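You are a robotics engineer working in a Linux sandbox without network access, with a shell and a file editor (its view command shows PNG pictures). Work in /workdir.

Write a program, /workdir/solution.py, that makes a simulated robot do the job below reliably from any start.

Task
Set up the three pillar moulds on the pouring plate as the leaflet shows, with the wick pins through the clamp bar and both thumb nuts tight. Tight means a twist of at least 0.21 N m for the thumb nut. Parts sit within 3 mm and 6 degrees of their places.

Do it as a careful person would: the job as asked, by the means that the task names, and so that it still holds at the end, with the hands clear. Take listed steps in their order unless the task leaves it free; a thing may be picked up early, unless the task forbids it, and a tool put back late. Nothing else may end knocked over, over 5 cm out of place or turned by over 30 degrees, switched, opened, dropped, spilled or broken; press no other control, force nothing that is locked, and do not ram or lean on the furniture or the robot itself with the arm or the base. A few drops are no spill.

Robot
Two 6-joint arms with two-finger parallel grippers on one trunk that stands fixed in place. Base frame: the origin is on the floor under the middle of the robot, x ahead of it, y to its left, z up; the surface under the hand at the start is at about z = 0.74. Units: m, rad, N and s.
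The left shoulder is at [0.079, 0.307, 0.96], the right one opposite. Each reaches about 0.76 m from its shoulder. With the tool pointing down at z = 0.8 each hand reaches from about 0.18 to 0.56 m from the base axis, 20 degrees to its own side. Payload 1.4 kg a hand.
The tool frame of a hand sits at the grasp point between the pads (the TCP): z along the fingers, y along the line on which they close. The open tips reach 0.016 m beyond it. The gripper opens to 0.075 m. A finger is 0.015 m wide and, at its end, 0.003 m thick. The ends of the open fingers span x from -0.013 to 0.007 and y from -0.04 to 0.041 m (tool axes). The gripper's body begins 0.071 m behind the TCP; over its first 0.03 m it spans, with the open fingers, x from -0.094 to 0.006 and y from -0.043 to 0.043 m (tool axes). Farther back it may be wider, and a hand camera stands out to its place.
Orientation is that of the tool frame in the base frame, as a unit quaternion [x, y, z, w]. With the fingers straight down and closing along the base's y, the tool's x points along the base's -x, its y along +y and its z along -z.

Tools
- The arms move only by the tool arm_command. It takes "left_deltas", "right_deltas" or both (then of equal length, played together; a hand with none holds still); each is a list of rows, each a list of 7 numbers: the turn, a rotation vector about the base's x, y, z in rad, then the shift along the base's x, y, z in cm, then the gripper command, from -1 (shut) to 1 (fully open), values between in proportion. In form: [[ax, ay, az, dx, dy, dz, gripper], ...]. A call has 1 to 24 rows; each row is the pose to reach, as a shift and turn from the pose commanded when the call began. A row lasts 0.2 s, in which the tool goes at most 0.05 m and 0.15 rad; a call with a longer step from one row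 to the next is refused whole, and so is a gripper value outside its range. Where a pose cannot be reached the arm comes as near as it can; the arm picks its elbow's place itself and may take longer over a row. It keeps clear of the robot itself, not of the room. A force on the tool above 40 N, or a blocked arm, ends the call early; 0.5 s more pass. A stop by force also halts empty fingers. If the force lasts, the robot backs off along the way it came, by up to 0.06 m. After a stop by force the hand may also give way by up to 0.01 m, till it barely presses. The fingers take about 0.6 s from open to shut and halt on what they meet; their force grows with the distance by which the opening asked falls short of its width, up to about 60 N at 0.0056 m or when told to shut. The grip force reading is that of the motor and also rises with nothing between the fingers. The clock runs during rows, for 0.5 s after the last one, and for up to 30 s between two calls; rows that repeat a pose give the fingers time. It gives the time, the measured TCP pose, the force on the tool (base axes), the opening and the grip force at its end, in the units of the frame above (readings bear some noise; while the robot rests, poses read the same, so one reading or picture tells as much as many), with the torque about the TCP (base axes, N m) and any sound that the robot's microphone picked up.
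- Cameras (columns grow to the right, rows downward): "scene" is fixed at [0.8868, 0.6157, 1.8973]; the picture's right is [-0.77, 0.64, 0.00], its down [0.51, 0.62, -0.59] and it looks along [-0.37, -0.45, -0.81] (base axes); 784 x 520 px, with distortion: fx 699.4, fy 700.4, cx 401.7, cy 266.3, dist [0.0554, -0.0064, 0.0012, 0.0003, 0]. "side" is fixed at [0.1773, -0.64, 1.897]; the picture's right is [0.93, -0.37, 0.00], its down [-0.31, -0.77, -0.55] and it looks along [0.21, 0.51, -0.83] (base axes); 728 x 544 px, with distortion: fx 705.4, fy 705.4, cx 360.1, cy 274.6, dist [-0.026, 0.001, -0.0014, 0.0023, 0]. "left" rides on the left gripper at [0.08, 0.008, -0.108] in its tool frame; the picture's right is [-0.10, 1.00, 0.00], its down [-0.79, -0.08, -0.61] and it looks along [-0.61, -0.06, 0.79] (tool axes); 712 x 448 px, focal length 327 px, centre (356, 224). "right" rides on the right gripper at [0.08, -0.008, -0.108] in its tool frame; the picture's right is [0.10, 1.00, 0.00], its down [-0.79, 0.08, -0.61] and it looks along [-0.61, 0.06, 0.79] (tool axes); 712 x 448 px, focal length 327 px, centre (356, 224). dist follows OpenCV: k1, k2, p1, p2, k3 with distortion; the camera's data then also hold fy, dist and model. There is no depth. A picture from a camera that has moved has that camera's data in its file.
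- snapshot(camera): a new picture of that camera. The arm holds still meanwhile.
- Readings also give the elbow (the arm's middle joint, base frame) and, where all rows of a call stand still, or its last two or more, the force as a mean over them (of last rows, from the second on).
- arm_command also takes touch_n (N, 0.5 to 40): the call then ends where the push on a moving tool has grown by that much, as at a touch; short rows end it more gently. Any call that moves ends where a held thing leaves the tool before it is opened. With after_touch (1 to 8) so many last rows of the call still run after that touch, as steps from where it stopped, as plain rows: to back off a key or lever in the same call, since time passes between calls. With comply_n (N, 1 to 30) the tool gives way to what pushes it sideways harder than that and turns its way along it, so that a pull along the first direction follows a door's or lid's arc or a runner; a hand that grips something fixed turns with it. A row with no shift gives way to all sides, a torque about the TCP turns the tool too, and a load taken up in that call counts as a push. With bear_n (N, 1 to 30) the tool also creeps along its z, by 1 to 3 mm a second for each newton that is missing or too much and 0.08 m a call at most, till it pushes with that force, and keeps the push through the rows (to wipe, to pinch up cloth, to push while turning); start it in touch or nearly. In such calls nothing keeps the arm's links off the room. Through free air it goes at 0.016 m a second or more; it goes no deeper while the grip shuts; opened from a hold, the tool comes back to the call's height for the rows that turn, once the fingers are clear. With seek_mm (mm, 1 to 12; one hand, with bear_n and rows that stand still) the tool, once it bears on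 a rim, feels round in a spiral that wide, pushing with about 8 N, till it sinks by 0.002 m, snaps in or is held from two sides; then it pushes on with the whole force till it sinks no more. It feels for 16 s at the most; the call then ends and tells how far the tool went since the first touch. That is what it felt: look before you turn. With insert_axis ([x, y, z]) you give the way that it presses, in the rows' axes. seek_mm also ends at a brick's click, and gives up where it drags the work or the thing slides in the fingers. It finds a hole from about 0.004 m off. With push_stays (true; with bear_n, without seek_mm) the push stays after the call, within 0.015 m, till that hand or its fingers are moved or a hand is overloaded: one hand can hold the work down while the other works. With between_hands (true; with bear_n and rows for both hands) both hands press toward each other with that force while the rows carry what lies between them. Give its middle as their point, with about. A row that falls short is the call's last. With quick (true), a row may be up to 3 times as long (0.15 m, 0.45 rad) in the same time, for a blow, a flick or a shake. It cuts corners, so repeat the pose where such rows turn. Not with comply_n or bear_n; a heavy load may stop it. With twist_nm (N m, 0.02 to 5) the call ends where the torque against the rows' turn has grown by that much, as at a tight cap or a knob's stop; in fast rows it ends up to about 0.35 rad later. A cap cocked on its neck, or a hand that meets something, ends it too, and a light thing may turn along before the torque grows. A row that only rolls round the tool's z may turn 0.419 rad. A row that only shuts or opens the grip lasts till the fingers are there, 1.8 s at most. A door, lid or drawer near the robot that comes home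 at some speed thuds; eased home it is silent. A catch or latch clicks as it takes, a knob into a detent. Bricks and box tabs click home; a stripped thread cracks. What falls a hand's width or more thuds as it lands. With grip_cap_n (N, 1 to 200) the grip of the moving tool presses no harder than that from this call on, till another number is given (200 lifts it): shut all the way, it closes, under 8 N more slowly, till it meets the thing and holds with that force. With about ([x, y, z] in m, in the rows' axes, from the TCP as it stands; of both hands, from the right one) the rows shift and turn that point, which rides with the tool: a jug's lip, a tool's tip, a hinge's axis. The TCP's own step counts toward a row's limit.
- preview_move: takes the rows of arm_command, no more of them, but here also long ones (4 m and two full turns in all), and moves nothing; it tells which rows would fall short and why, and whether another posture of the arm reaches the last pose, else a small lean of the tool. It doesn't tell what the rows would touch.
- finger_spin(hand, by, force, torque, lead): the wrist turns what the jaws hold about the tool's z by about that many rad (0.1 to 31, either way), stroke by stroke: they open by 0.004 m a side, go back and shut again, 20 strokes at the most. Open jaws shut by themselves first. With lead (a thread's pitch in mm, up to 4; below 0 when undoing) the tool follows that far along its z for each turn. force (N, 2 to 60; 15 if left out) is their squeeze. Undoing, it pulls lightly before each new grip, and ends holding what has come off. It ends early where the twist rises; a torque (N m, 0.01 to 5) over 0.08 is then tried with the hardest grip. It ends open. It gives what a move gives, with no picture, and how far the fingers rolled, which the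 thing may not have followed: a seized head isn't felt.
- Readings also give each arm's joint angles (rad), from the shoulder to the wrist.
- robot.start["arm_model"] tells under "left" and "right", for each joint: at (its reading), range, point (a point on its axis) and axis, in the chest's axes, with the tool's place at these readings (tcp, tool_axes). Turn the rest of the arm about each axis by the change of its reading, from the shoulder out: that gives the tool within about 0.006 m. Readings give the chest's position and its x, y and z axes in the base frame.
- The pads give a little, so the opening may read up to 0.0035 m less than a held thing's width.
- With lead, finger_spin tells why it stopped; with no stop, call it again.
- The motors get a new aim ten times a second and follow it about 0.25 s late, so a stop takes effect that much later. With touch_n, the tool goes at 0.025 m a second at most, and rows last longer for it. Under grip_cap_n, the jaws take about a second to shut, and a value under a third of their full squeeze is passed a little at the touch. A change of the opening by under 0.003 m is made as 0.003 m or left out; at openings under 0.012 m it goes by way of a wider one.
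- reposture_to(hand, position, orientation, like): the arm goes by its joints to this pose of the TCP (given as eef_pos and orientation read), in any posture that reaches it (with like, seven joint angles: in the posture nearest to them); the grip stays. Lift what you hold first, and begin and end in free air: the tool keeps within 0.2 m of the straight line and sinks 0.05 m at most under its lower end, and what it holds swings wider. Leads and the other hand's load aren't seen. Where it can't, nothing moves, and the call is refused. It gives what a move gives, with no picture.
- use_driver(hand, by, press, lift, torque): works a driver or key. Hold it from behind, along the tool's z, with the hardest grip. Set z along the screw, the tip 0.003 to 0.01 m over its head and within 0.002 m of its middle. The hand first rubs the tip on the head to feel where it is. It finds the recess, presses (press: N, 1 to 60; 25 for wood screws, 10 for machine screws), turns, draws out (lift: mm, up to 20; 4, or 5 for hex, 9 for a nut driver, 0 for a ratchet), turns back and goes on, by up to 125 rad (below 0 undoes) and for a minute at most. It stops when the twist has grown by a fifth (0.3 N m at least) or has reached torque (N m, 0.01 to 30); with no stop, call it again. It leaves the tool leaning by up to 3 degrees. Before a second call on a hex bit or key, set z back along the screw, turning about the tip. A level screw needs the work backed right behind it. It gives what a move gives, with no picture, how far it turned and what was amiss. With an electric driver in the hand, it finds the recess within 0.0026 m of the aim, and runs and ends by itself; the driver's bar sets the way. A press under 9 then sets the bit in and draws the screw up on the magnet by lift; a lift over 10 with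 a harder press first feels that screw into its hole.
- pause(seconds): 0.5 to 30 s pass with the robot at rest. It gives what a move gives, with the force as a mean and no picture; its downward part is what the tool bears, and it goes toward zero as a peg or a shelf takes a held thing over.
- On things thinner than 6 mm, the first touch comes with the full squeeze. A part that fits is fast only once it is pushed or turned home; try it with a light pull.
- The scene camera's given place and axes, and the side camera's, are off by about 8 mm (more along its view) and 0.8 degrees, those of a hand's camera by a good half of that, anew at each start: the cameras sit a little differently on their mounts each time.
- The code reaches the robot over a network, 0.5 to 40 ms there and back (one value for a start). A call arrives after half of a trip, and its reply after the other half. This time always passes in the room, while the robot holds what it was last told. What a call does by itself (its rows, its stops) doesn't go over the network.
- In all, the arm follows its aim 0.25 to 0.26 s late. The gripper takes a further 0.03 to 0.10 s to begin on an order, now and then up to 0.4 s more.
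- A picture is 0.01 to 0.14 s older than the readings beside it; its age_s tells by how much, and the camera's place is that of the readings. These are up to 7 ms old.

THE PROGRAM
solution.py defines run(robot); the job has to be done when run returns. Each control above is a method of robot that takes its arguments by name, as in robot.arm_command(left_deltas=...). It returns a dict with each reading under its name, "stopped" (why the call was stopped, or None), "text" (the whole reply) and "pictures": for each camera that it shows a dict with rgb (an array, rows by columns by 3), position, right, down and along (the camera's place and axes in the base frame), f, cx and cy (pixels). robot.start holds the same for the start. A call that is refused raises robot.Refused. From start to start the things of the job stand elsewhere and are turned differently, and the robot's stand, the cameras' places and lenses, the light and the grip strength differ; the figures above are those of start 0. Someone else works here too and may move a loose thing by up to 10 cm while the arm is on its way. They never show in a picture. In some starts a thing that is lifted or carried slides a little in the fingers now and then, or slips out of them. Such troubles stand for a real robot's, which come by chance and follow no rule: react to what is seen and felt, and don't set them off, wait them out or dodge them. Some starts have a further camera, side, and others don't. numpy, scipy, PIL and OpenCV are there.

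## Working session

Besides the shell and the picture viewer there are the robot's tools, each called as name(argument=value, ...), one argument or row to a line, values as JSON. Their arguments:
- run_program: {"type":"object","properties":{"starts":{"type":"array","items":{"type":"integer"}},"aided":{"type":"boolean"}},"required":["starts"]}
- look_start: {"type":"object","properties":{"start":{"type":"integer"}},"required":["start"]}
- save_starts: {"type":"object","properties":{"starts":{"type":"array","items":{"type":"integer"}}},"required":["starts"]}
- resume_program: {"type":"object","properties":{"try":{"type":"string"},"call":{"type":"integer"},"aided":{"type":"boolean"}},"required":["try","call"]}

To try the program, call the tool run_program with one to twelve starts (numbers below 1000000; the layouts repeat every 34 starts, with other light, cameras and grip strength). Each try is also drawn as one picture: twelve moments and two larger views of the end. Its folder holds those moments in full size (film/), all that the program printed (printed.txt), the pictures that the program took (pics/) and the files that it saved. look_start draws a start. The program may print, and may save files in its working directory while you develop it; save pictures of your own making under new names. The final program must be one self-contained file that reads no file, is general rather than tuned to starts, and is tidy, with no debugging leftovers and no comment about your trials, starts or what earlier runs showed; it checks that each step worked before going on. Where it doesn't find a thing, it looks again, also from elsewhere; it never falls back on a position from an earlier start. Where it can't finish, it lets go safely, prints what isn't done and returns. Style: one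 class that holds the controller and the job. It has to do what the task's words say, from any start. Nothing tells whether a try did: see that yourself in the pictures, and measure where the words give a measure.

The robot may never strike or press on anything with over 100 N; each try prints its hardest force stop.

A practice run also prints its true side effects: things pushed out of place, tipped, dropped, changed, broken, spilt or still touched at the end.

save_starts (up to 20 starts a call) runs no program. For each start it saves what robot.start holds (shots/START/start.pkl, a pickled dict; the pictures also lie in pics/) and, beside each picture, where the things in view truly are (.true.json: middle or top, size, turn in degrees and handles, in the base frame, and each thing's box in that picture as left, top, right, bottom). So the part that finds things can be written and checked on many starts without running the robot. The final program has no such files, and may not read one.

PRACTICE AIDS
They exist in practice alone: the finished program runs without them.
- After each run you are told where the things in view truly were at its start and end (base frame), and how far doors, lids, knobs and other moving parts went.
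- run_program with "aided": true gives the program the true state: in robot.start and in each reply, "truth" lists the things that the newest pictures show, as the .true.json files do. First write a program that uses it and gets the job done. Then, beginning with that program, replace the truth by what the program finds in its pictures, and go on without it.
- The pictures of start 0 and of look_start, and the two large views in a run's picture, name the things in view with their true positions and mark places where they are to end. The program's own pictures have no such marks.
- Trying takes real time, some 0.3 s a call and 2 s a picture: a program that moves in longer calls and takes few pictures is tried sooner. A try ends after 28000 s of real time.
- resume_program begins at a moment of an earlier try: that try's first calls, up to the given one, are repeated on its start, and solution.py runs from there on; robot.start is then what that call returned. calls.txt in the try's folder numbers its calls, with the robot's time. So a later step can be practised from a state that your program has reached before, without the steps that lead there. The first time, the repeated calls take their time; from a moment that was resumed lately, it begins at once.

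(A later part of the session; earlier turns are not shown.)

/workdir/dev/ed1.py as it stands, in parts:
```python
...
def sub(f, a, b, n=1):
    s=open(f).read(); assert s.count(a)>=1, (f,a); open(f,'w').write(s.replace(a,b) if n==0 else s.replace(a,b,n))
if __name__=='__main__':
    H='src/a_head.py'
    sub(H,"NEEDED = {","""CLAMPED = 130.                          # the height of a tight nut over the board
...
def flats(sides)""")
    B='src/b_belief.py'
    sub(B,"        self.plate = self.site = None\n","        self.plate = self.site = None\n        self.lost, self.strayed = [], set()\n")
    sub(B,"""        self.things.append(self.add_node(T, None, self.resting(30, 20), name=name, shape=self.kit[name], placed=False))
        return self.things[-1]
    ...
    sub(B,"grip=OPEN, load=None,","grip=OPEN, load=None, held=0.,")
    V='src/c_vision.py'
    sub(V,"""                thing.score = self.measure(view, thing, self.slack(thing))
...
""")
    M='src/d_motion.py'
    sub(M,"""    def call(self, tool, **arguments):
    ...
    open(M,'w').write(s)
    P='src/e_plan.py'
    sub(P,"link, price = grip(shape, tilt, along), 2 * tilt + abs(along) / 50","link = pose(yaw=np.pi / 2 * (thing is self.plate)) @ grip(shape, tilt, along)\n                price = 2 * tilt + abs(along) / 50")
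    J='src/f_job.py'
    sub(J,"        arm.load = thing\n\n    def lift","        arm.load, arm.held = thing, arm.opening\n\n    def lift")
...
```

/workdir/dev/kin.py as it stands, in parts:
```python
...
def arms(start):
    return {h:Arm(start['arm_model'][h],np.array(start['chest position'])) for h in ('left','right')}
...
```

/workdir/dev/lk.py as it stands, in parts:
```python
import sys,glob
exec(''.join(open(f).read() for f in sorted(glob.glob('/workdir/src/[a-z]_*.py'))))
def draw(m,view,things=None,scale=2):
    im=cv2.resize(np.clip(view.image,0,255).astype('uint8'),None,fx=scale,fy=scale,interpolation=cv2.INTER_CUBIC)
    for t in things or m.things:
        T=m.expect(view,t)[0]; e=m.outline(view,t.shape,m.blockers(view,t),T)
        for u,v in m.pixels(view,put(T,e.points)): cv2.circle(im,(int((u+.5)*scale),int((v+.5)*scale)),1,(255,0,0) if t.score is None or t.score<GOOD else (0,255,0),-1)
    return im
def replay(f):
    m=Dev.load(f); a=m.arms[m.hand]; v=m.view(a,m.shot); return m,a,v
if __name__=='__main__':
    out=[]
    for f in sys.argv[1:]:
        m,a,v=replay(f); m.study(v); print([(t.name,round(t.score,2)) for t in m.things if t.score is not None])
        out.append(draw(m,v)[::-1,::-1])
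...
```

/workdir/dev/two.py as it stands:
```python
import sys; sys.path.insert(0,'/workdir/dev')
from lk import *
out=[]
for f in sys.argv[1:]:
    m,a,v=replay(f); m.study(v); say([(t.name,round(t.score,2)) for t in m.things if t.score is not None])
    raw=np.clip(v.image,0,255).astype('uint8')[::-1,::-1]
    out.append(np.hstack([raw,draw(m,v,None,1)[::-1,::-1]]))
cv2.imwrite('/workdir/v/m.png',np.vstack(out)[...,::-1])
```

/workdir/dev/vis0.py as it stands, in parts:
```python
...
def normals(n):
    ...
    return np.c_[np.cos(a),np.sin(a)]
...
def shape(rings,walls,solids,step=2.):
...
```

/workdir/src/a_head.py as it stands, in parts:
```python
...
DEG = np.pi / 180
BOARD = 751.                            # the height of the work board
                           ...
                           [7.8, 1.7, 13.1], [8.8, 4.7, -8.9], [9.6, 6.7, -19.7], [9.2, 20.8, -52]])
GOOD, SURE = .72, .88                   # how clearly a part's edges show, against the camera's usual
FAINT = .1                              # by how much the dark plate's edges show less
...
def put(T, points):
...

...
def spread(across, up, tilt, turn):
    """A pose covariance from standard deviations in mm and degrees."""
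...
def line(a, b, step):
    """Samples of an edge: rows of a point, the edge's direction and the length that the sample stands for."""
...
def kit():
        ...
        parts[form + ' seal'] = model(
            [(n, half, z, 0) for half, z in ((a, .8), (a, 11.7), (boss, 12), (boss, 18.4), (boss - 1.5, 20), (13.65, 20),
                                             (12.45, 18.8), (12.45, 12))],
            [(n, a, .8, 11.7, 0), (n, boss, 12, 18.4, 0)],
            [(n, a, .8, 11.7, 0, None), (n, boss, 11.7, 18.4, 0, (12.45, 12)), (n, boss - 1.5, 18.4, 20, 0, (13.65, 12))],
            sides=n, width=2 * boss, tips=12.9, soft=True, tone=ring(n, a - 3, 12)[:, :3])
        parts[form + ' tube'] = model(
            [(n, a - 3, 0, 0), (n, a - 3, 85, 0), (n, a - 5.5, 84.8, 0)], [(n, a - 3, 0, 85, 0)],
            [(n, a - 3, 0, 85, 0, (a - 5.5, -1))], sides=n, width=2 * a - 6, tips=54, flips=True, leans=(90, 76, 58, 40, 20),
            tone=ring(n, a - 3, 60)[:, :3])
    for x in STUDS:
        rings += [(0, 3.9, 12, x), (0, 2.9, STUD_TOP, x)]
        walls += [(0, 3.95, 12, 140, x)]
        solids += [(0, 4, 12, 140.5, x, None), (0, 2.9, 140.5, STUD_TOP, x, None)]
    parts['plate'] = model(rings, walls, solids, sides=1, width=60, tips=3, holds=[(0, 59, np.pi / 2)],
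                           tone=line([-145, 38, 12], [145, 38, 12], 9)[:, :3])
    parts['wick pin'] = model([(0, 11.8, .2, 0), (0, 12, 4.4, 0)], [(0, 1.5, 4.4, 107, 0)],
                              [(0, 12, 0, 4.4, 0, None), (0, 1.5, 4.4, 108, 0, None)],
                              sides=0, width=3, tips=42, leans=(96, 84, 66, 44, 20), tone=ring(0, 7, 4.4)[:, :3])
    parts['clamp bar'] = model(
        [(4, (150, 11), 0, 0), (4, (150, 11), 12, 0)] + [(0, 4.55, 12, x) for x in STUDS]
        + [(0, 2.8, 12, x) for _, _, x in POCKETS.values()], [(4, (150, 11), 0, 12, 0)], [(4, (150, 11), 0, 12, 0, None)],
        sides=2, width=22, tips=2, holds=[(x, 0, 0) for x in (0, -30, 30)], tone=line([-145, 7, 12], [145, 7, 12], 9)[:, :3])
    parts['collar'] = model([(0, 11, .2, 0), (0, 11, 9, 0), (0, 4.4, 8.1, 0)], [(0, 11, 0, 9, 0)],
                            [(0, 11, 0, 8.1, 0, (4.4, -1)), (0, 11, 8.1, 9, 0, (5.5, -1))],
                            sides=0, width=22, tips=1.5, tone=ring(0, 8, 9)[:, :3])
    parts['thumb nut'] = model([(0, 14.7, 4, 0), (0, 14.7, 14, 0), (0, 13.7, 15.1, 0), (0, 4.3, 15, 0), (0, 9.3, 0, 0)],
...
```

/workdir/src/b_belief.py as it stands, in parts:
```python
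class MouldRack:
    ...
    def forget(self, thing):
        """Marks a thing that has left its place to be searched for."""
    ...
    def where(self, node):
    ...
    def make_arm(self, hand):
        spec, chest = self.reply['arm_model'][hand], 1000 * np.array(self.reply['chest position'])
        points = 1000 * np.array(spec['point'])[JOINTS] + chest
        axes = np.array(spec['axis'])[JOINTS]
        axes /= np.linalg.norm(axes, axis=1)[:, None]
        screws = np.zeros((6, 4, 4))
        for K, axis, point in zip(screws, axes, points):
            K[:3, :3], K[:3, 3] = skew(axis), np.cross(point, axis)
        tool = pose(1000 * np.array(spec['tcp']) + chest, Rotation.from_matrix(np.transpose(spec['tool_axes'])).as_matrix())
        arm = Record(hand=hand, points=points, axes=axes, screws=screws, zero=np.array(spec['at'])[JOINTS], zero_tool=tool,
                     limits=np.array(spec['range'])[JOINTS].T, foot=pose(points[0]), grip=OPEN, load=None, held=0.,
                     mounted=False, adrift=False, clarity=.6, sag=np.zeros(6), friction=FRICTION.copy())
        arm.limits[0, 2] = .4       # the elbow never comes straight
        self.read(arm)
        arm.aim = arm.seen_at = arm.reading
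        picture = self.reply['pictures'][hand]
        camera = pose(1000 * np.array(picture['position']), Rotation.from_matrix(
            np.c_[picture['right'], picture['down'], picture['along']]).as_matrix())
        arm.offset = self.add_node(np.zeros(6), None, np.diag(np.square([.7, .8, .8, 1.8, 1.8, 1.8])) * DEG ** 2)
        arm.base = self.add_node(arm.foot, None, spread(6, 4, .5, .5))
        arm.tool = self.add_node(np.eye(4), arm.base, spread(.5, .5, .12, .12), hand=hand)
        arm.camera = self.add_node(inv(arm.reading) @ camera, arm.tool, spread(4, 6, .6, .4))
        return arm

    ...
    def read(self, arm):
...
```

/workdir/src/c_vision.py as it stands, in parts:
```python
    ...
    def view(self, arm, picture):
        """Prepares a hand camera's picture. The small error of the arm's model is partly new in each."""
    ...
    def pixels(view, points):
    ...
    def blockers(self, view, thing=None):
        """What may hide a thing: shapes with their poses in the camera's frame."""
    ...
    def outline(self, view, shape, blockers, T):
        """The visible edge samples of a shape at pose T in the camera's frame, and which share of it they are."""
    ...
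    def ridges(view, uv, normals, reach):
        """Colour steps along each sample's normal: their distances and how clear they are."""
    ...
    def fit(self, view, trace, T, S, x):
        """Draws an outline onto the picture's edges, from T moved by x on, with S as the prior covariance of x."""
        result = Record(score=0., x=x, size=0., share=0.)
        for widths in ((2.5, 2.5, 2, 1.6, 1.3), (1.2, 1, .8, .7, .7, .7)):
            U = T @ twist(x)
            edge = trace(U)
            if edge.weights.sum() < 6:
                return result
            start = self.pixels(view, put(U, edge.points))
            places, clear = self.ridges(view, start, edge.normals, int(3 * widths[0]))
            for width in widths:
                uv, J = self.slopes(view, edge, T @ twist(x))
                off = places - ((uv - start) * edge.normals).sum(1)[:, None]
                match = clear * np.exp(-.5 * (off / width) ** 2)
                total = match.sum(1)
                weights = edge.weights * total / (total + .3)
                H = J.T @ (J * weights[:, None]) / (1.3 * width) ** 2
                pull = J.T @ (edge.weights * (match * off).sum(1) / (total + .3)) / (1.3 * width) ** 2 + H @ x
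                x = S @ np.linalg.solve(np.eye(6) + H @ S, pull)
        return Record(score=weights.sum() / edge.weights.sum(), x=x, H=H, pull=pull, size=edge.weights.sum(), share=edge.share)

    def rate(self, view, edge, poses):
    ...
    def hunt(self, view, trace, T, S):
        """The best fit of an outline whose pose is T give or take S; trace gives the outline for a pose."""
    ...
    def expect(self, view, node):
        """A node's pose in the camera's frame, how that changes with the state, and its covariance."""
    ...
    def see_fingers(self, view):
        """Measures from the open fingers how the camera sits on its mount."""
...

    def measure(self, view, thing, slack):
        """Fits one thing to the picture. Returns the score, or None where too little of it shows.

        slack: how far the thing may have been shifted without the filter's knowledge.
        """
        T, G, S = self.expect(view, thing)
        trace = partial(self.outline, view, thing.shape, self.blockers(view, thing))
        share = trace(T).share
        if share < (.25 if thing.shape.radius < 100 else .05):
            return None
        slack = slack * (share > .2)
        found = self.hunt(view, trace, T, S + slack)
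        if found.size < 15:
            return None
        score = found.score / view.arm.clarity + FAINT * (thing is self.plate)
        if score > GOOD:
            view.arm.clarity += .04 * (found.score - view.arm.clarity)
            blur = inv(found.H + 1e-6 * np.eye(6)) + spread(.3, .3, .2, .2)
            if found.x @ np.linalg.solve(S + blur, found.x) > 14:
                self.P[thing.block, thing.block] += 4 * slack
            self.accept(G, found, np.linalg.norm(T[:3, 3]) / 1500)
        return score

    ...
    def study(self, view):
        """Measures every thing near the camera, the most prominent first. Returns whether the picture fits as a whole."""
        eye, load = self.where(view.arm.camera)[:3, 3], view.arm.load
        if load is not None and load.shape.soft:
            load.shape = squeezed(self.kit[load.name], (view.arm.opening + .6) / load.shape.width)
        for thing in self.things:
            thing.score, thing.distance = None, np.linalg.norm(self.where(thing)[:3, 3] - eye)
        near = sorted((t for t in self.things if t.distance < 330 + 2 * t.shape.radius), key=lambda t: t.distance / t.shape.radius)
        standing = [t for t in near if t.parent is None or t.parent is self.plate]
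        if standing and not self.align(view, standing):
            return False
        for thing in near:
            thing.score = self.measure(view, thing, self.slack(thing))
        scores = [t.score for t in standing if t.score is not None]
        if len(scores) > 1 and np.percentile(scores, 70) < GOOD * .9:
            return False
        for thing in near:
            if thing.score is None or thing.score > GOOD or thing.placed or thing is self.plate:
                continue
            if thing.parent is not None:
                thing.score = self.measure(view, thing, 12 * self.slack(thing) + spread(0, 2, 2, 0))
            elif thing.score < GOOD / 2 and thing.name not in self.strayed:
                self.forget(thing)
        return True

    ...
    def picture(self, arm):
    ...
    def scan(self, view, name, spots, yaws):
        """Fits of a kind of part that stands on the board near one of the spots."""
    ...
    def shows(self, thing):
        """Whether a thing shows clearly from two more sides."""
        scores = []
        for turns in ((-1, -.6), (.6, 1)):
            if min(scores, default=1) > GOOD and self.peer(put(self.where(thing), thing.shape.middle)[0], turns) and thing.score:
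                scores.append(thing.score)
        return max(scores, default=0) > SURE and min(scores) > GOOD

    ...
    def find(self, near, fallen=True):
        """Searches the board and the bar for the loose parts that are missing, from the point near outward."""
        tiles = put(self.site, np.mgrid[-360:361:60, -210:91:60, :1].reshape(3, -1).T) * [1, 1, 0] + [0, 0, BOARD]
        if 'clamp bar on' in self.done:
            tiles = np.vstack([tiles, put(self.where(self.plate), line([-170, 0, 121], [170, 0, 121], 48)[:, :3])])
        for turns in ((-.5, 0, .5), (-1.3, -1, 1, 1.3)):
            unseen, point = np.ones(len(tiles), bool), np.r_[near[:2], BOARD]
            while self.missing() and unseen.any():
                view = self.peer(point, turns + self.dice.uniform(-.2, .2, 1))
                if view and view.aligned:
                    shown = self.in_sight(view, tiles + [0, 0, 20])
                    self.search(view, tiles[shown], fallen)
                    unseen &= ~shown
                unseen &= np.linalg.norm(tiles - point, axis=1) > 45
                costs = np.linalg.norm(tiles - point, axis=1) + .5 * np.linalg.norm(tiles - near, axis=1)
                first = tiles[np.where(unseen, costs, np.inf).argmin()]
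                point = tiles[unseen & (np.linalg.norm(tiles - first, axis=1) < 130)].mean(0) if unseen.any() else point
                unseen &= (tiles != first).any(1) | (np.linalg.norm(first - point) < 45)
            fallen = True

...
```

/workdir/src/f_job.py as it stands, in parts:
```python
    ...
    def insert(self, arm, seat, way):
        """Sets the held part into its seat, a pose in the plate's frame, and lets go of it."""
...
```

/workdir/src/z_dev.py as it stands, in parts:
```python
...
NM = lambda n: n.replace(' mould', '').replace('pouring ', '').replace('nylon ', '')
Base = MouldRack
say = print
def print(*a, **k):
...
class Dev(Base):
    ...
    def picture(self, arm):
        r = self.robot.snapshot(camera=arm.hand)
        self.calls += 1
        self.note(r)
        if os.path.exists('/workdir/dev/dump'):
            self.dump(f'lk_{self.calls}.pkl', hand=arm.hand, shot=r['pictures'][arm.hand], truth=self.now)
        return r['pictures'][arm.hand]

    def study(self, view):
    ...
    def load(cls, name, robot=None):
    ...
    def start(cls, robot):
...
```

```bash
cd /workdir; awk '/^DROP 301/,0' runs/048_start12/log.txt | cut -c1-190 | grep -v "^  finds \[\]" | head -150
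```

```text
DROP 301 wick pin f=0.85 at [-80. -17.  64.] -> [-79. -16.  86.] tilt 0 BAD
  FORGET wick pin [389. 201. 806.] 1.0787774337673035
 TROUBLE 302 935.4 RuntimeError('the wick pin slipped out of the fingers')
  look 304 left t=938.8 [ 0.1 -0.4 -0.7] [-0.  0. -0.] ppl1.10 cba1.07 hse0.84 sse0.97 rse1.00 0.2 
  fallen [('wick pin', 0.68, [-169.0, 126.0, -3.0], 98), ('wick pin', 0.65, [-173.0, 107.0, 24.0], 65), ('wick pin', 0.65, [-63.0, 118.0, 6.0], 95), ('wick pin', 0.58, [37.0, 115.0, 9.0], 85
  look 306 left t=949.2 [-0.3 -0.6 -0.4] [-0.1  0.1 -0. ] ppl1.03 cba1.09 hse0.84 rse1.02 wpi0.81 0.2 
  look 308 left t=953.7 [-0.6 -0.5  0.1] [-0.1  0.1  0.2] cco0.71 wpi1.04 wpi0.81 0.1 
  refuted wick pin 93
   cmp wick pin [529.7 304.4 735.7] [  73.7 -139.6  -69.3] 177.3 -91.0 tilt 0 rel [-319.7   40.9   54. ]
  look 310 left t=958.1 [-0.3 -0.4 -0.4] [ 0.  0. -0.] ppl1.05 cba1.06 hse0.84 wpi0.80 0.1 
  look 312 left t=962.5 [-0.3 -0.3 -0.1] [-0.1  0.   0.1] wpi1.06 wpi0.84 0.1 
  refuted wick pin 75
   cmp wick pin [526.1 305.8 743.8] [  70.1 -138.2  -61.2] -172.7 -91.0 tilt 0 rel [-319.7   41.1   54. ]
  look 314 left t=967.6 [-0.6  0.2 -0. ] [0.2 0.  0.1] ppl1.09 cba1.15 hse1.06 sse1.02 rse1.05 wpi0.78 0.2 
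  look 316 left t=972.1 [-0.3 -0.4  0.1] [-0.1  0.1  0.2] wpi1.08 wpi0.85 0.1 
  refuted wick pin 87
   cmp wick pin [523.7 195.2 745.8] [128.7  -8.8 -91.2] -1.6 -157.0 tilt 0 rel [-78.8 -16.3  86. ]
  look 318 left t=977.3 [-0.3  0.1  0.3] [0.2 0.  0. ] ppl1.12 cba1.14 sse1.01 rse1.05 wpi0.75 0.2 
  look 320 left t=982.0 [ 0.1  0.4 -0.2] [0. 0. 0.] rtu1.13 wpi0.80 0.1 
  refuted wick pin 85
   cmp wick pin [529.3  60.5 733.9] [ 134.3 -143.5 -103.1] -175.7 -157.0 tilt 0 rel [-78.6 -16.9  86. ]
  look 322 left t=985.4 [ 0.4 -0.1 -0.5] [-0.  -0.  -0.1] ppl1.17 cba1.13 htu1.10 hse0.86 sse0.98 stu1.09 rse1.06 0.2 
  fallen [('wick pin', 0.71, [-91.0, 114.0, 9.0], 81), ('wick pin', 0.6, [-60.0, 80.0, 47.0], 42)] 387
  look 324 left t=996.4 [-0.5 -0.7 -0.2] [-0.   0.  -0.1] ppl1.08 cba1.10 hse0.93 rse1.07 wpi0.87 0.2 
  look 326 left t=1000.9 [-0.2 -0.5  0. ] [-0.1  0.   0.2] wpi1.08 wpi0.80 0.1 
  refuted wick pin 94
   cmp wick pin [523.8 219.6 746.3] [128.8  15.6 -90.7] 177.5 -157.0 tilt 0 rel [-78.7 -16.4  86. ]
  look 328 left t=1005.5 [-0.   0.1 -0.1] [0.1 0.  0. ] ppl1.13 cba1.09 hse0.94 rse1.05 wpi0.38 0.2 
  refuted wick pin 42
   cmp wick pin [476.  183.3 797.7] [ 81.  -20.7 -39.3] 68.3 -157.0 tilt 0 rel [-78.7 -16.4  86. ]
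  look 330 left t=1008.9 [0.2 0.2 0. ] [-0.1 -0.1  0.1] ppl1.18 cba1.12 hse0.83 wpi1.03 rse1.02 0.1 
  fallen [('wick pin', 0.56, [-35.0, -223.0, 23.0], 84), ('wick pin', 0.55, [-35.0, -223.0, 33.0], 67), ('wick pin', 0.46, [-78.0, -129.0, 24.0], 82)] 395
  look 332 left t=1019.6 [-0.   0.1  0.1] [-0.1 -0.1  0. ] ppl1.15 cba1.11 wpi0.75 0.1 
  look 334 left t=1023.8 [-0.3  0.1  0.3] [-0.1 -0.  -0.1] ppl1.18 cba1.14 wpi0.66 0.1 
  refuted wick pin 85
   cmp wick pin [172.3 157.9 762.7] [-222.7  -46.1  -74.3] -1.2 -157.0 tilt 0 rel [-78.7 -16.3  86. ]
  look 336 left t=1027.1 [ 0.4 -0.3 -0.2] [-0.2 -0.1 -0.2] ppl1.17 cba1.09 hse0.83 wpi0.89 0.1 
  look 338 left t=1031.3 [-0.2  0.1  0.1] [-0.1 -0.1 -0.1] ppl1.16 cba1.12 wpi1.07 hse0.86 sse1.00 rse1.07 wpi0.79 0.2 
  confirmed wick pin 84
   cmp wick pin [275.8 197.8 754.4] [-119.2   -6.2  -82.6] 0.6 -157.0 tilt 0 rel [-78.7 -16.3  86. ]
STEP 5 wick pin at the hexagon pocket
 grasp wick pin 0.1 left 0
  look 340 left t=1036.0 [ 0.2 -0.9  0.3] [-0.1 -0.1 -0.1] wpi1.12 cco0.82 wpi1.08 0.1 
  look 342 left t=1037.6 [-0.1 -0.5  0.3] [-0.1 -0.1  0. ] wpi1.12 cco0.93 0.1 
  jaws 2.0 52.1
  look 348 left t=1049.8 [0.2 0.5 0.1] [ 0.  -0.   0.1] ppl1.09 cba1.07 wpi1.08 hse1.05 sse0.99 stu0.98 rtu1.05 rse1.03 0.3  slid [-0.7 -0.1 -0.1] [ 0.  -0.5  0. ]
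  look 350 left t=1051.4 [-0.2  0.3  0.5] [0.  0.1 0.1] ppl1.10 cba1.07 wpi1.10 hse1.02 sse0.97 stu0.98 rtu1.04 rse1.04 0.3  slid [ 0. -0. -0.] [-0.  0.  0.]
  settle False 14 [[-6.6, 2.3, 2.2], [-6.6, 2.3, 2.2]] sag [  3.  13.  -2. -60. -14.  -2.] fr [1. 7. 4. 8. 5. 2.]
  look 367 left t=1065.3 [-0.6  0.6  1.4] [ 0.  -0.   0.1] ppl1.08 cba1.07 wpi1.02 hse0.80 sse1.00 stu1.00 rtu1.03 rse1.02 0.3  slid [-0.2 -0.   0.2] [ 0. -0.  0.]
    off [-7.1  3.   9.3] [0.5 1.1 0.1] [[-3.0, 1.3, 13.9]]
  look 370 left t=1067.5 [-0.4 -1.1  0.2] [ 0.2  0.1 -0.2] ppl1.08 cba1.06 wpi1.05 hse1.01 sse0.99 stu0.95 rtu1.03 rse1.03 0.3  slid [-0.  -0.   0.1] [-0.   0.1  0. ]
  settle False 14 [[-6.9, 1.6, 1.2], [-6.9, 1.6, 1.2]] sag [ -2.  15.   2. -60.  -9.  -2.] fr [2. 6. 3. 8. 6. 2.]
  look 387 left t=1081.4 [-0.4  0.3  1.2] [-0.2  0.   0.2] ppl1.08 cba1.05 wpi1.02 hse0.83 sse0.99 stu1.00 rtu1.03 rse1.04 0.3  slid [-0.1 -0.   0.1] [-0.   0.1  0. ]
    off [-7.1  2.4  8.8] [0.  1.1 0.2] [[-1.3, 0.1, 13.9]]
  look 390 left t=1084.0 [-0.3  0.4  0. ] [0.1 0.1 0.1] ppl1.08 cba1.06 wpi1.04 hse1.00 sse1.00 stu0.96 rtu1.03 rse1.03 0.3  slid [ 0.1 -0.   0. ] [0. 0. 0.]
  settle False 14 [[-6.8, 2.6, 1.4], [-6.8, 2.6, 1.4]] sag [  2.  18.   2. -60. -17.  -3.] fr [2. 6. 3. 8. 6. 2.]
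  look 407 left t=1097.9 [-0.2  0.8  1.1] [-0. -0.  0.] ppl1.07 cba1.05 wpi1.03 hse0.81 sse1.00 stu0.95 rtu1.04 rse1.02 0.2  slid [ 0.1 -0.   0.1] [0. 0. 0.]
    off [-7.1  2.2  9. ] [ 0.6  0.9 -0.2] [[-1.1, 1.6, 13.9]]
  look 410 left t=1100.5 [-0.2 -0.4  0.1] [0.2 0.1 0. ] ppl1.10 cba1.07 wpi1.03 hse1.01 sse0.99 stu0.98 rtu1.04 rse1.02 0.2  slid [ 0. -0.  0.] [-0.  0.  0.]
  settle False 14 [[-7.6, 2.2, 1.1], [-7.6, 2.2, 1.1]] sag [ -1.  20.  -1. -60. -15.  -2.] fr [2. 6. 4. 8. 6. 2.]
  look 427 left t=1114.3 [-0.4  0.4  1.4] [-0.1  0.  -0. ] ppl1.09 cba1.06 wpi1.03 hse0.83 sse1.00 stu0.97 rtu1.04 rse1.03 0.3  slid [ 0.  -0.   0.1] [-0.  0.  0.]
    off [-7.   2.   8.9] [ 0.3  1.3 -0.1] [[-2.2, 0.8, 14.4]]
 TROUBLE 428 1116.0 RuntimeError('the wick pin does not go home')
STEP 5 wick pin at the hexagon pocket
  look 431 left t=1118.4 [-0.1 -0.3 -0.8] [0. 0. 0.] ppl1.06 cba1.07 wpi1.05 hse1.02 sse0.98 stu0.97 rtu1.01 rse1.01 0.3  slid [ 0.1 -0.  -0. ] [0. 0. 0.]
  look 433 left t=1119.6 [-0.3  0.1  0.5] [0.  0.1 0.1] ppl1.07 cba1.05 wpi1.05 hse1.00 sse0.97 stu0.94 rtu1.03 rse1.02 0.3  slid [ 0.  -0.   0.1] [0. 0. 0.]
  settle False 14 [[-5.7, 2.1, 0.4], [-5.7, 2.1, 0.4]] sag [ -1.  11.   1. -60.  -7.  -6.] fr [1. 6. 4. 8. 7. 2.]
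  look 450 left t=1133.6 [-0.6 -0.   1.1] [-0.2 -0.  -0. ] ppl1.06 cba1.05 wpi1.06 hse0.79 sse1.00 stu0.98 rtu1.03 rse1.02 0.3  slid [ 0.  -0.   0.1] [0. 0. 0.]
    off [-7.2  1.4  8.7] [ 0.1  0.9 -0. ] [[-2.7, 0.6, 11.0]]
  look 453 left t=1136.2 [-0.3  0.6  0. ] [0.1 0.1 0.1] ppl1.06 cba1.06 wpi1.05 hse1.01 sse0.98 stu0.99 rtu1.02 rse1.02 0.2  slid [0.1 0.  0. ] [-0.  0. -0.]
  settle False 14 [[-7.1, 2.4, 0.7], [-7.1, 2.4, 0.7]] sag [  4.  12.  -1. -60. -10.   1.] fr [2. 7. 4. 8. 7. 2.]
  look 470 left t=1150.1 [-0.4  0.5  1.2] [ 0.1 -0.   0.1] ppl1.08 cba1.05 wpi1.03 hse0.81 sse1.00 stu0.98 rtu1.04 rse1.03 0.3  slid [ 0.1 -0.   0. ] [0. 0. 0.]
    off [-6.5  2.   8.7] [ 0.5  1.1 -0. ] [[-1.9, 1.1, 14.7]]
  look 473 left t=1152.7 [-0.4 -0.7  0.1] [ 0.1  0.  -0.1] ppl1.07 cba1.05 wpi1.06 hse0.98 sse0.98 stu0.94 rtu1.04 rse1.01 0.3  slid [ 0. -0.  0.] [0. 0. 0.]
  settle False 14 [[-6.2, 1.6, 1.0], [-6.2, 1.6, 1.0]] sag [  1.  14.   1. -60.  -7.  -3.] fr [2. 5. 5. 8. 8. 2.]
  look 490 left t=1166.5 [-0.6  0.1  1.2] [-0.2  0.1 -0. ] ppl1.07 cba1.05 wpi1.04 hse0.81 sse0.98 stu0.94 rtu1.04 rse1.03 0.2  slid [ 0.  0. -0.] [ 0.  0. -0.]
    off [-6.2  2.4  8.7] [ 0.1  0.9 -0. ] [[-1.2, -0.3, 14.5]]
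  look 493 left t=1169.1 [ 0.1  0.5 -0.5] [0.2 0.  0.1] ppl1.07 cba1.06 wpi1.01 hse0.99 sse1.00 stu0.98 rtu1.03 rse1.03 0.3  slid [-0.  -0.   0.1] [0. 0. 0.]
  settle False 14 [[-5.5, 1.5, 0.7], [-5.5, 1.5, 0.7]] sag [  5.  -1. -18. -60. -21.   3.] fr [ 2.  8.  5.  8. 10.  2.]
  look 510 left t=1183.2 [-0.6  0.8  0.8] [ 0.1 -0.   0. ] ppl1.08 cba1.05 wpi1.06 hse0.95 sse0.98 stu0.95 rtu1.04 rse1.02 0.3  slid [1.3 0.1 0.7] [-0.   1.1 -0. ]
    off [-8.6  2.8  6. ] [1.  2.  0.2] [[-1.7, 1.9, 8.2]]
 TROUBLE 511 1184.8 RuntimeError('the wick pin does not go home')
STEP 5 wick pin at the hexagon pocket
  look 513 left t=1186.3 [-0.4 -0.3 -1.1] [-0.  0.  0.] ppl1.07 cba1.03 wpi1.04 hse1.02 sse1.00 stu0.94 rtu1.04 rse1.03 0.3  slid [ 0.2 -0.1 -0.1] [0.  0.2 0. ]
  look 515 left t=1188.4 [-0.3 -0.3 -0.2] [-0.1 -0.1 -0. ] ppl1.07 cba1.03 wpi1.06 hse1.00 sse0.99 stu0.98 rtu1.02 rse1.03 0.3  slid [ 0.1  0.  -0.2] [-0.1 -0.1  0. ]
  settle True 9 [[0.0, 0.8, 1.5], [0.0, 0.8, 1.5]] sag [ 1.  5. -1.  6. -3. -0.] fr [ 3.  8.  8.  7. 10.  2.]
  look 527 left t=1198.8 [ 0.1 -0.3  1.1] [ 0. -0.  0.] ppl1.06 cba1.04 wpi1.02 hse0.98 sse0.99 rtu1.02 rse1.02 0.3  slid [-0.1 -0.   0.1] [-0.   0.2  0. ]
    off [ 0.6 -0.2 -2.9] [ 0.4  0.4 -0.2] [[-0.3, -0.5, 5.6]]
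    off [ 0.6 -0.2 -2.9] [ 0.4  0.4 -0.2] [[-0.3, -0.5, 5.6]]
  look 531 left t=1202.7 [-0.2 -0.2 -0.9] [-0. -0. -0.] ppl1.08 cba1.03 wpi1.04 hse1.02 sse0.95 rse1.00 0.2 
   cmp wick pin [396.  200.  827.8] [-18.   -2.   -1.2] -31.6 -162.0 tilt 0 rel [-78.   -0.8  78. ]
    off [-0.   0.2 -0.9] [ 0.2  0.3 -0. ] []
CHECKPOINT stage 6 call 531 t=1202.7 cpu=406 clock=08:06:57
STEP 6 wick pin at the round pocket
 grasp wick pin 0.2 left 0
  look 534 left t=1210.3 [-0.2 -0.8 -0.2] [-0.1  0.1  0. ] cco0.67 wpi1.04 0.1 
  look 536 left t=1211.9 [ 0.2 -0.8 -0.2] [-0.1 -0.  -0. ] cco0.68 wpi1.08 0.1 
  jaws 1.8 51.7
DROP 545 wick pin f=0.70 at [-52. -70.  68.] -> [-49. -66.  55.] tilt 4 BAD
  FORGET wick pin [346. 156. 819.] 1.081685193022973
 TROUBLE 546 1228.1 RuntimeError('the wick pin slipped out of the fingers')
  look 548 left t=1230.1 [ 0.1  0.2 -0.9] [-0.  -0.2  0.1] ppl1.11 cba1.09 wpi1.02 hse0.93 sse0.95 rse1.00 0.2 
  finds [('wick pin', 0.71, [328.0, 177.0]), ('wick pin', 0.71, [328.0, 177.0]), ('wick pin', 0.71, [328.0, 176.0])] 408
  fallen [] 408
  look 550 left t=1233.0 [-0.4 -0.3 -0.9] [-0.1 -0.  -0.1] ppl1.08 cba1.07 wpi1.01 hse0.98 sse0.99 rse1.01 wpi1.03 0.2 
STEP 6 wick pin at the round pocket
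 grasp wick pin 0.1 left 0
  look 552 left t=1236.6 [ 0.   0.3 -0.1] [-0.  -0.1  0.2] ppl1.08 cba1.04 htu1.04 wpi1.01 hse0.97 stu1.03 rse1.00 wpi1.06 0.2 
  look 554 left t=1238.4 [-0.3 -0.4  0.4] [ 0.   0.1 -0.2] ppl1.10 cba1.06 wpi0.99 hse1.00 stu1.03 rtu1.01 rse0.95 wpi1.03 0.2 
  jaws 1.9 51.9
  look 561 left t=1246.8 [ 0.2  0.5 -0.5] [ 0.1 -0.2  0.1] ppl1.05 cba1.05 wpi0.97 hse0.99 sse0.95 stu1.00 rtu1.03 rse1.00 wpi1.01 0.3  slid [-0.2  0.   0.2] [-0.  -0.2  0. ]
  look 563 left t=1248.4 [-0.5  0.3  0.1] [-0.   0.1  0.1] ppl1.05 cba1.05 wpi0.95 hse1.00 sse0.99 stu1.00 rtu1.04 rse1.00 wpi1.04 0.3  slid [ 0.1 -0.  -0.1] [ 0.   0.1 -0. ]
  settle True 5 [[0.6, 0.3, 1.2], [0.6, 0.3, 1.2]] sag [ 2. -5.  1.  2.  3. -2.] fr [3. 7. 3. 3. 6. 2.]
  look 571 left t=1255.7 [-0.5  0.5  0.6] [-0.1  0.   0. ] ppl1.04 cba1.05 wpi0.97 hse1.00 sse0.98 stu0.98 rtu1.02 rse1.01 wpi1.05 0.3  slid [-0.1 -0.   0.2] [ 0.   0.1 -0. ]
    off [-0.  -0.5 -0.9] [ 0.1  0.2 -0.2] [[0.7, -0.3, 4.2]]
    off [-0.  -0.5 -0.9] [ 0.1  0.2 -0.2] [[0.7, -0.3, 4.2]]
  look 575 left t=1259.8 [-0.1  0.1 -0.6] [ 0.1 -0.   0.1] ppl1.07 cba1.02 wpi0.90 hse1.00 sse0.95 stu1.01 rtu1.05 rse1.01 wpi1.03 0.3 
   cmp wick pin [393.9 122.6 828.8] [-18.1  -1.4  -0.2] -31.3 -172.0 tilt 0 rel [ 0. -1. 78.]
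    off [-0.5 -0.6 -0.2] [0.1 0.5 0. ] []
CHECKPOINT stage 7 call 575 t=1259.8 cpu=411 clock=08:07:45
STEP 7 wick pin at the square pocket
 TROUBLE 575 1259.8 RuntimeError('the wick pin is out of reach')
STEP 7 wick pin at the square pocket
 TROUBLE 576 1262.9 RuntimeError('the wick pin is out of reach')
STEP 7 wick pin at the square pocket
 TROUBLE 576 1262.9 RuntimeError('the wick pin is out of reach')
STEP 7 wick pin at the square pocket
 TROUBLE 576 1262.9 RuntimeError('the wick pin is out of reach')
STEP 7 wick pin at the square pocket
 TROUBLE 576 1262.9 RuntimeError('the wick pin is out of reach')
STEP 7 wick pin at the square pocket
 TROUBLE 576 1262.9 RuntimeError('the wick pin is out of reach')
STEP 7 wick pin at the square pocket
 TROUBLE 576 1262.9 RuntimeError('the wick pin is out of reach')
FAILED wick pin at the square pocket the wick pin is out of reach
let go None 1273.8
```

```bash
cd /workdir; cat > dev/sc.py <<'E'
"""Plain against orientation-balanced scores."""
import sys; sys.path.insert(0,'/workdir/dev')
from lk import *
def both(m,view,t):
    T=m.expect(view,t)[0]; edge=m.outline(view,t.shape,m.blockers(view,t),T)
    if edge.weights.sum()<15: return None
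    uv=m.pixels(view,put(T,edge.points)); places,clear=m.ridges(view,uv,edge.normals,3)
    tot=(clear*np.exp(-.5*(places/.7)**2)).sum(1); hit=tot/(tot+.3); out=[]
    crowd=(edge.normals@edge.normals.T)**16@edge.weights
    for p in (0,.5,.75):
        w=edge.weights/(crowd+3)**p; out.append(w@hit/w.sum()/view.arm.clarity)
    return out
if __name__=='__main__':
  import collections,random
  random.seed(1); fs=sorted(glob.glob('runs/04[47]_start*/lk_*.pkl')); random.shuffle(fs); R=collections.defaultdict(list)
  for f in fs[:500]:
    m,a,v=replay(f)
    if not Base.study(m,v): continue
    for t in m.things:
        if t.score and t.score>GOOD:
            b=both(m,v,t)
            if b: R[t.name.split()[-1],'held' if t is a.load else 'placed' if t.placed else 'free'].append(b)
  for k in sorted(R):
    x=np.array(R[k]); say(k,len(x),*(np.percentile(x[:,i],[2,10,50]).round(2) for i in range(3)))
  for f in ['048_start12/lk_%d'%n for n in (306,308,312,316,324,336,338)]+['048_start19/lk_%d'%n for n in (107,109,119,132,140,143,166,203,209,211)]:
    m,a,v=replay(f'runs/{f}.pkl'); Base.study(m,v); t=a.load or m.things[-1]; say(f,t.name,round(t.score,2),np.round(both(m,v,t),2))
E
python3 dev/sc.py
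```

```text
  FORGET wick pin [624. 351. 751.] 0.20426053405830844
  FORGET hexagon seal [450. 408. 751.] 0.10907189434224361
  FORGET round tube [337. 157. 751.] 0.2868233777545652
('bar', 'free') 120 [0.87 0.97 1.07] [0.89 0.99 1.07] [0.91 1.   1.08]
('bar', 'held') 11 [1.   1.01 1.05] [0.98 0.99 1.04] [0.97 0.97 1.04]
('bar', 'placed') 135 [0.89 0.95 1.02] [0.89 0.94 1.01] [0.88 0.93 1.01]
('collar', 'free') 66 [0.94 0.98 1.05] [0.94 0.98 1.05] [0.94 0.98 1.04]
('collar', 'held') 21 [0.88 0.94 1.  ] [0.88 0.94 0.99] [0.87 0.95 0.99]
('collar', 'placed') 111 [0.88 0.92 0.98] [0.87 0.91 0.98] [0.84 0.9  0.98]
('nut', 'free') 108 [0.9  0.94 0.99] [0.88 0.93 0.98] [0.87 0.92 0.98]
('nut', 'held') 14 [0.92 0.93 0.98] [0.9  0.91 0.97] [0.88 0.89 0.96]
('nut', 'placed') 104 [0.91 0.95 0.99] [0.88 0.93 0.98] [0.86 0.91 0.98]
('pin', 'free') 148 [0.95 0.99 1.06] [0.96 1.   1.05] [0.96 1.   1.05]
('pin', 'held') 46 [0.95 0.99 1.04] [0.96 1.   1.05] [0.97 1.   1.05]
('pin', 'placed') 134 [0.74 0.87 0.97] [0.75 0.87 0.98] [0.75 0.88 0.99]
('plate', 'free') 389 [0.77 0.84 0.93] [0.77 0.83 0.92] [0.76 0.82 0.92]
('seal', 'free') 114 [0.86 0.98 1.03] [0.83 0.98 1.03] [0.81 0.97 1.03]
('seal', 'held') 31 [0.96 0.99 1.01] [0.96 0.98 1.01] [0.96 0.98 1.01]
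('seal', 'placed') 293 [0.8  0.91 0.99] [0.81 0.91 0.98] [0.81 0.9  0.97]
('tube', 'free') 238 [0.85 0.95 1.02] [0.84 0.94 1.03] [0.82 0.94 1.02]
('tube', 'held') 30 [0.95 0.99 1.02] [0.95 1.   1.02] [0.95 1.   1.02]
('tube', 'placed') 302 [0.88 0.94 1.02] [0.87 0.93 1.01] [0.86 0.92 1.  ]
048_start12/lk_306 wick pin 0.81 [0.82 0.68 0.6 ]
048_start12/lk_308 wick pin 0.81 [0.82 0.71 0.65]
048_start12/lk_312 wick pin 0.84 [0.82 0.7  0.64]
048_start12/lk_316 wick pin 0.85 [0.84 0.7  0.63]
048_start12/lk_324 wick pin 0.87 [0.89 0.75 0.68]
048_start12/lk_336 wick pin 0.89 [0.9  0.87 0.86]
048_start12/lk_338 wick pin 0.79 [0.79 0.7  0.65]
048_start19/lk_107 wick pin 0.81 [0.83 0.84 0.85]
048_start19/lk_109 wick pin 0.87 [0.88 0.88 0.89]
048_start19/lk_119 wick pin 0.87 [0.88 0.88 0.88]
048_start19/lk_132 wick pin 0.96 [0.9  0.88 0.87]
048_start19/lk_140 wick pin 0.97 [0.96 0.95 0.94]
048_start19/lk_143 wick pin 0.94 [0.91 0.91 0.91]
048_start19/lk_166 wick pin 1.1 [1.09 1.1  1.1 ]
048_start19/lk_203 wick pin 0.85 [0.85 0.79 0.75]
048_start19/lk_209 wick pin 0.94 [0.92 0.95 0.96]
048_start19/lk_211 wick pin 0.73 [0.73 0.74 0.74]
```

```bash
cd /workdir; grep -H "slid" runs/04[1-7]*/log.txt | python3 -c "
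import sys,re,numpy as np
for l in sys.stdin:
    a=re.findall(r'\[([^\]]*)\]',l.split('slid')[1]); d=np.array(a[0].split(),float); r=np.array(a[1].split(),float)
    if np.linalg.norm(d)>3.5 or np.linalg.norm(r)>4: print(l.split('/')[1],l.split()[2],d,r,re.findall(r'[a-z]{3}\d\.\d\d',l)[:7])
" | cut -c1-170 | head -50
```

```text
044_start1 90 [ 3.7  0.  -1.6] [-0.1  1.5 -0. ] ['ppl1.00', 'cba1.00', 'wpi1.05', 'wpi1.07', 'rse1.00']
044_start10 92 [-0.3 -0.2 -4.1] [0.9 1.4 0.4] ['ppl0.98', 'cba1.10', 'hse1.03', 'rse1.01']
044_start10 299 [ 0.5 -0.  -0.1] [-0.   6.2  0. ] ['cba1.09', 'rtu1.02']
044_start10 307 [ 0.6  0.  -0.4] [-0.1  6.  -0.1] ['cba1.09']
044_start14 274 [ 2.  -0.1  5.9] [ 0.  -0.9  0.1] ['ppl1.08', 'rtu1.10', 'stu1.01', 'htu1.09', 'wpi0.44']
047_start13 67 [ 4.1  0.  -2.8] [0.1 1.  0. ] ['ppl0.93', 'rse1.06', 'hse1.06', 'rtu0.97']
047_start26 86 [ 3.8  0.  -1.2] [0.1 1.6 0. ] ['ppl1.00', 'cba1.15', 'rse1.01']
047_start26 101 [0.3 0.2 5.1] [-0.4 -0.8  0.1] ['ppl0.96', 'rse1.05', 'sse1.05', 'rtu1.00', 'tnu0.99', 'hse0.99']
```

```bash
cd /workdir; python3 - <<'E'
import sys; sys.path.insert(0,'dev')
from ed1 import sub
H,B,V,P,J,M='src/a_head.py','src/b_belief.py','src/c_vision.py','src/e_plan.py','src/f_job.py','src/d_motion.py'
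sub(V,"""        return Record(score=weights.sum() / edge.weights.sum(), x=x, H=H, pull=pull, size=edge.weights.sum(), share=edge.share)
""","""        parallel = (edge.normals @ edge.normals.T) ** 16 @ edge.weights     # so that no one straight edge makes the score
        score = np.average(total / (total + .3), weights=edge.weights / (parallel + 3) ** .75)
        return Record(score=score, x=x, H=H, pull=pull, size=edge.weights.sum(), share=edge.share)
""")
s=open(V).read(); i=s.index("    def measure("); j=s.index("        if found.size < 15:")
s=s[:i]+'''    def measure(self, view, thing):
        """Fits one thing to the picture. Returns the score, or None where too little of it shows."""
        T, G, S = self.expect(view, thing)
        trace = partial(self.outline, view, thing.shape, self.blockers(view, thing))
        share = trace(T).share
        if share < (.25 if thing.shape.radius < 100 else .05):
            return None
        slack = self.slack(thing) * (share > .2)
        found = self.hunt(view, trace, T, S + slack)
        if thing.parent is not None and not thing.placed and thing is not self.plate and found.score < view.arm.clarity:
            wide = 12 * slack + spread(0, 2, 2, 0)
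            slid = self.hunt(view, trace, T, S + wide)
            found, slack = (slid, wide) if slid.score > found.score + .03 else (found, slack)
'''+s[j:]
open(V,'w').write(s)
sub(V,"thing.score = self.measure(view, thing, self.slack(thing))","thing.score = self.measure(view, thing)")
sub(V,"""        for thing in near:
            if thing.score is None or thing.score > GOOD or thing.placed or thing is self.plate:
                continue
            if thing.parent is not None:
                thing.score = self.measure(view, thing, 12 * self.slack(thing) + spread(0, 2, 2, 0))
            elif thing.score < GOOD / 2 and thing.name not in self.strayed:
                self.forget(thing)
""","""        for thing in near:
            if thing.parent is None and thing is not self.plate and thing.name not in self.strayed and (thing.score or 1) < GOOD / 2:
                self.forget(thing)
""")
sub(V,"return max(scores, default=0) > SURE and min(scores) > GOOD","return bool(scores) and np.mean(scores) > SURE and min(scores) > GOOD")
sub(V,"""        if 'clamp bar on' in self.done:
            tiles = np.vstack([tiles, put(self.where(self.plate), line([-170, 0, 121], [170, 0, 121], 48)[:, :3])])
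""","""        top = 121 if 'clamp bar on' in self.done else 26
        tiles = np.vstack([tiles, put(self.where(self.plate), line([-170, 0, top], [170, 0, top], 48)[:, :3])])
""")
sub(V,"Searches the board and the bar for","Searches the board and the top of the rack for")
sub(H,"leans=(96, 84, 66, 44, 20)","leans=(96, 110, 84, 66, 44, 20, 0)")
sub(H,"leans=(90, 76, 58, 40, 20)","leans=(90, 76, 58, 40, 20, 0)")
sub(H,"GOOD, SURE = .72, .88 ","GOOD, SURE = .72, .9  ")
E
grep -n "SURE\|\.score" src/[c-f]_*.py | cut -c1-190
```

```text
src/c_vision.py:133:        return max((self.fit(view, trace, T, S, x) for x in starts), key=lambda f: f.score)
src/c_vision.py:153:        if found.score > .55:
src/c_vision.py:155:        return found.score > .55
src/c_vision.py:166:        if thing.parent is not None and not thing.placed and thing is not self.plate and found.score < view.arm.clarity:
src/c_vision.py:169:            found, slack = (slid, wide) if slid.score > found.score + .03 else (found, slack)
src/c_vision.py:172:        score = found.score / view.arm.clarity + FAINT * (thing is self.plate)
src/c_vision.py:174:            view.arm.clarity += .04 * (found.score - view.arm.clarity)
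src/c_vision.py:194:            if found.score < .64 * view.arm.clarity or found.size < 60:
src/c_vision.py:214:            thing.score, thing.distance = None, np.linalg.norm(self.where(thing)[:3, 3] - eye)
src/c_vision.py:220:            thing.score = self.measure(view, thing)
src/c_vision.py:221:        scores = [t.score for t in standing if t.score is not None]
src/c_vision.py:225:            if thing.parent is None and thing is not self.plate and thing.name not in self.strayed and (thing.score or 1) < GOOD / 2:
src/c_vision.py:286:            if fit.score > min(.51, .82 * view.arm.clarity) and fit.share > .5 and fit.size > 12:
src/c_vision.py:287:                finds.append(Record(name=name, fit=fit, merit=fit.score, seen=T @ twist(fit.x), W=upright(W @ twist(fit.x)), S=self.resting(3, 3)))
src/c_vision.py:306:            if fit.score > .8 * view.arm.clarity and fit.share > .5 and fit.size > 12 and put(W, shape.cloud)[:, 2].min() > BOARD - 12:
src/c_vision.py:309:                finds.append(Record(name=name, merit=fit.score * (1 - known[v, u].mean()), W=W, S=S @ inv(np.eye(6) + fit.H @ S / 100)))
src/c_vision.py:316:            if min(scores, default=1) > GOOD and self.peer(put(self.where(thing), thing.shape.middle)[0], turns) and thing.score:
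src/c_vision.py:317:                scores.append(thing.score)
src/c_vision.py:318:        return bool(scores) and np.mean(scores) > SURE and min(scores) > GOOD
src/c_vision.py:345:        for find in sorted(finds, key=lambda f: -f.fit.score):
src/c_vision.py:380:        if self.peer(self.where(self.plate)[:3, 3]) and (self.plate.score or 0) < SURE + FAINT:
src/f_job.py:136:            rack = [t for t in self.things if (t.placed or t is self.plate) and t.score is not None]
src/f_job.py:342:                if not any(self.peer(point, turns) and (pin.score or 0) > SURE for turns in ((-.3, 0, .3), (-1, -.6), (.6, 1))):
```

```bash
cd /workdir; cat > dev/sd.py <<'E'
import sys; sys.path.insert(0,'/workdir/dev')
from lk import *
class R: pass
out=[]
if sys.argv[1]=='f':
  for f in sorted(glob.glob('shots/*/start.pkl')):
    r=R(); r.start=pickle.load(open(f,'rb')); m=Base(r); h=m.hunt
    def hunt(*a):
        x=h(*a); out.append(x.score); return x
    m.hunt=hunt
    for a in m.arms.values(): m.see_fingers(m.view(a,r.start['pictures'][a.hand]))
  say(len(out),np.sort(out).round(2))
else:
  for d in sorted(glob.glob('runs/04[478]_start*')):
    f=min(glob.glob(d+'/lk_*.pkl'),key=lambda f:int(f.split('_')[-1][:-4]))
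    m,a,v=replay(f); yaws=np.add.outer([-90,90],np.arange(-12,13,3)).ravel()*DEG
    fs=m.scan(v,'plate',np.mgrid[-60:121:60,-120:121:60,:1].reshape(3,-1).T+[460,170,BOARD],yaws)
    pl=[x for x in m.truth if NM(x['name'])=='plate']
    say(d[5:],[(round(float(x.fit.score),2),round(np.linalg.norm(x.W[:2,3]-1000*np.array(pl[0]['centre'][:2])))) for x in sorted(fs,key=lambda x:-x.fit.score)][:5],flush=True)
E
python3 dev/sd.py f > /tmp/a1 2>&1 & python3 dev/sd.py p; wait; cat /tmp/a1
```

```text
044_start1 [(0.67, 12), (0.67, 12)]
044_start10 [(0.67, 10), (0.67, 10)]
044_start12 [(0.66, 21), (0.66, 22)]
044_start14 [(0.65, 15), (0.65, 15)]
044_start15 [(0.67, 8), (0.67, 8)]
044_start18 [(0.64, 12), (0.64, 12), (0.57, 15)]
044_start2 [(0.64, 9), (0.64, 9)]
044_start24 [(0.6, 7), (0.6, 7)]
044_start28 [(0.59, 7), (0.59, 7)]
044_start7 [(0.66, 7), (0.66, 7)]
047_start11 []
047_start12 [(0.67, 21), (0.66, 22)]
047_start13 [(0.53, 13), (0.53, 15)]
047_start19 [(0.63, 4), (0.63, 4)]
047_start20 [(0.66, 15), (0.65, 15)]
047_start22 [(0.6, 11), (0.6, 11)]
047_start26 [(0.59, 8), (0.58, 8)]
047_start29 [(0.55, 7), (0.54, 5)]
047_start3 [(0.6, 16), (0.59, 16), (0.58, 14)]
047_start30 [(0.57, 12), (0.56, 11)]
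047_start4 [(0.61, 7), (0.61, 7), (0.52, 8), (0.52, 6)]
047_start9 [(0.64, 3), (0.61, 3), (0.61, 3)]
048_start11 []
048_start12 [(0.66, 22), (0.66, 22)]
048_start13 [(0.54, 15), (0.54, 15)]
048_start19 [(0.62, 3), (0.62, 3)]
048_start20 [(0.65, 15), (0.64, 15)]
048_start26 [(0.59, 8), (0.59, 8)]
048_start29 [(0.54, 4), (0.53, 4), (0.53, 8)]
048_start3 [(0.6, 16), (0.59, 16), (0.58, 14)]
048_start30 [(0.56, 12), (0.55, 11)]
048_start4 [(0.61, 7), (0.61, 7), (0.55, 6)]
68 [0.65 0.67 0.67 0.68 0.69 0.69 0.69 0.69 0.69 0.69 0.7  0.7  0.7  0.7  0.7  0.71 0.71 0.71 0.71 0.71 0.71 0.71 0.71 0.71 0.71 0.72 0.72 0.72 0.72 0.72 0.72 0.72 0.72 0.72 0.72 0.72 0.72 0.72 0.72 0.72 0.72 0.72 0.72
 0.72 0.72 0.73 0.73 0.73 0.73 0.73 0.73 0.73 0.73 0.73 0.73 0.73 0.73 0.73 0.73 0.74 0.74 0.74 0.74 0.74 0.74 0.74 0.75 0.75]
```

```bash
cd /workdir; head -12 runs/048_start11/log.txt | cut -c1-200; python3 dev/two.py runs/048_start11/lk_2.pkl 2>&1 | tail -1 || ls runs/048_start11 | head
```

```text
STEP 0 parts found
  look 3 left t=5.5 [0. 0. 0.] [0. 0. 0.]  0.0 
  finds [] 5
  look 5 left t=12.2 [0. 0. 0.] [0. 0. 0.]  0.0 
  finds [] 9
  look 7 left t=20.1 [0. 0. 0.] [0. 0. 0.]  0.0 
  finds [('plate', 0.63, [413.0, 241.0]), ('plate', 0.62, [413.0, 241.0])] 14
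  look 9 left t=27.5 [1.1 2.5 1.2] [ 0.2 -0.4 -1. ] ppl1.21 0.2 
  finds [('clamp bar', 0.74, [266.0, 247.0]), ('clamp bar', 0.74, [266.0, 247.0]), ('clamp bar', 0.74, [266.0, 247.0]), ('clamp bar', 0.74, [266.0, 247.0]), ('hexagon seal', 0.72, [362.0, 474.0]), ('h
  look 11 left t=40.2 [-1.2 -2.   0.8] [-0.2 -0.3 -0.6] ppl1.23 cba1.23 0.1 
  finds [('wick pin', 0.73, [265.0, 565.0]), ('wick pin', 0.73, [264.0, 565.0]), ('wick pin', 0.73, [364.0, 561.0]), ('wick pin', 0.72, [264.0, 565.0]), ('round seal', 0.71, [262.0, 476.0]), ('round s
  look 13 left t=46.1 [-0.   2.1  1.4] [-0.1  0.2  0.1] ppl1.19 0.1 
FileNotFoundError: [Errno 2] No such file or directory: 'runs/048_start11/lk_2.pkl'
```

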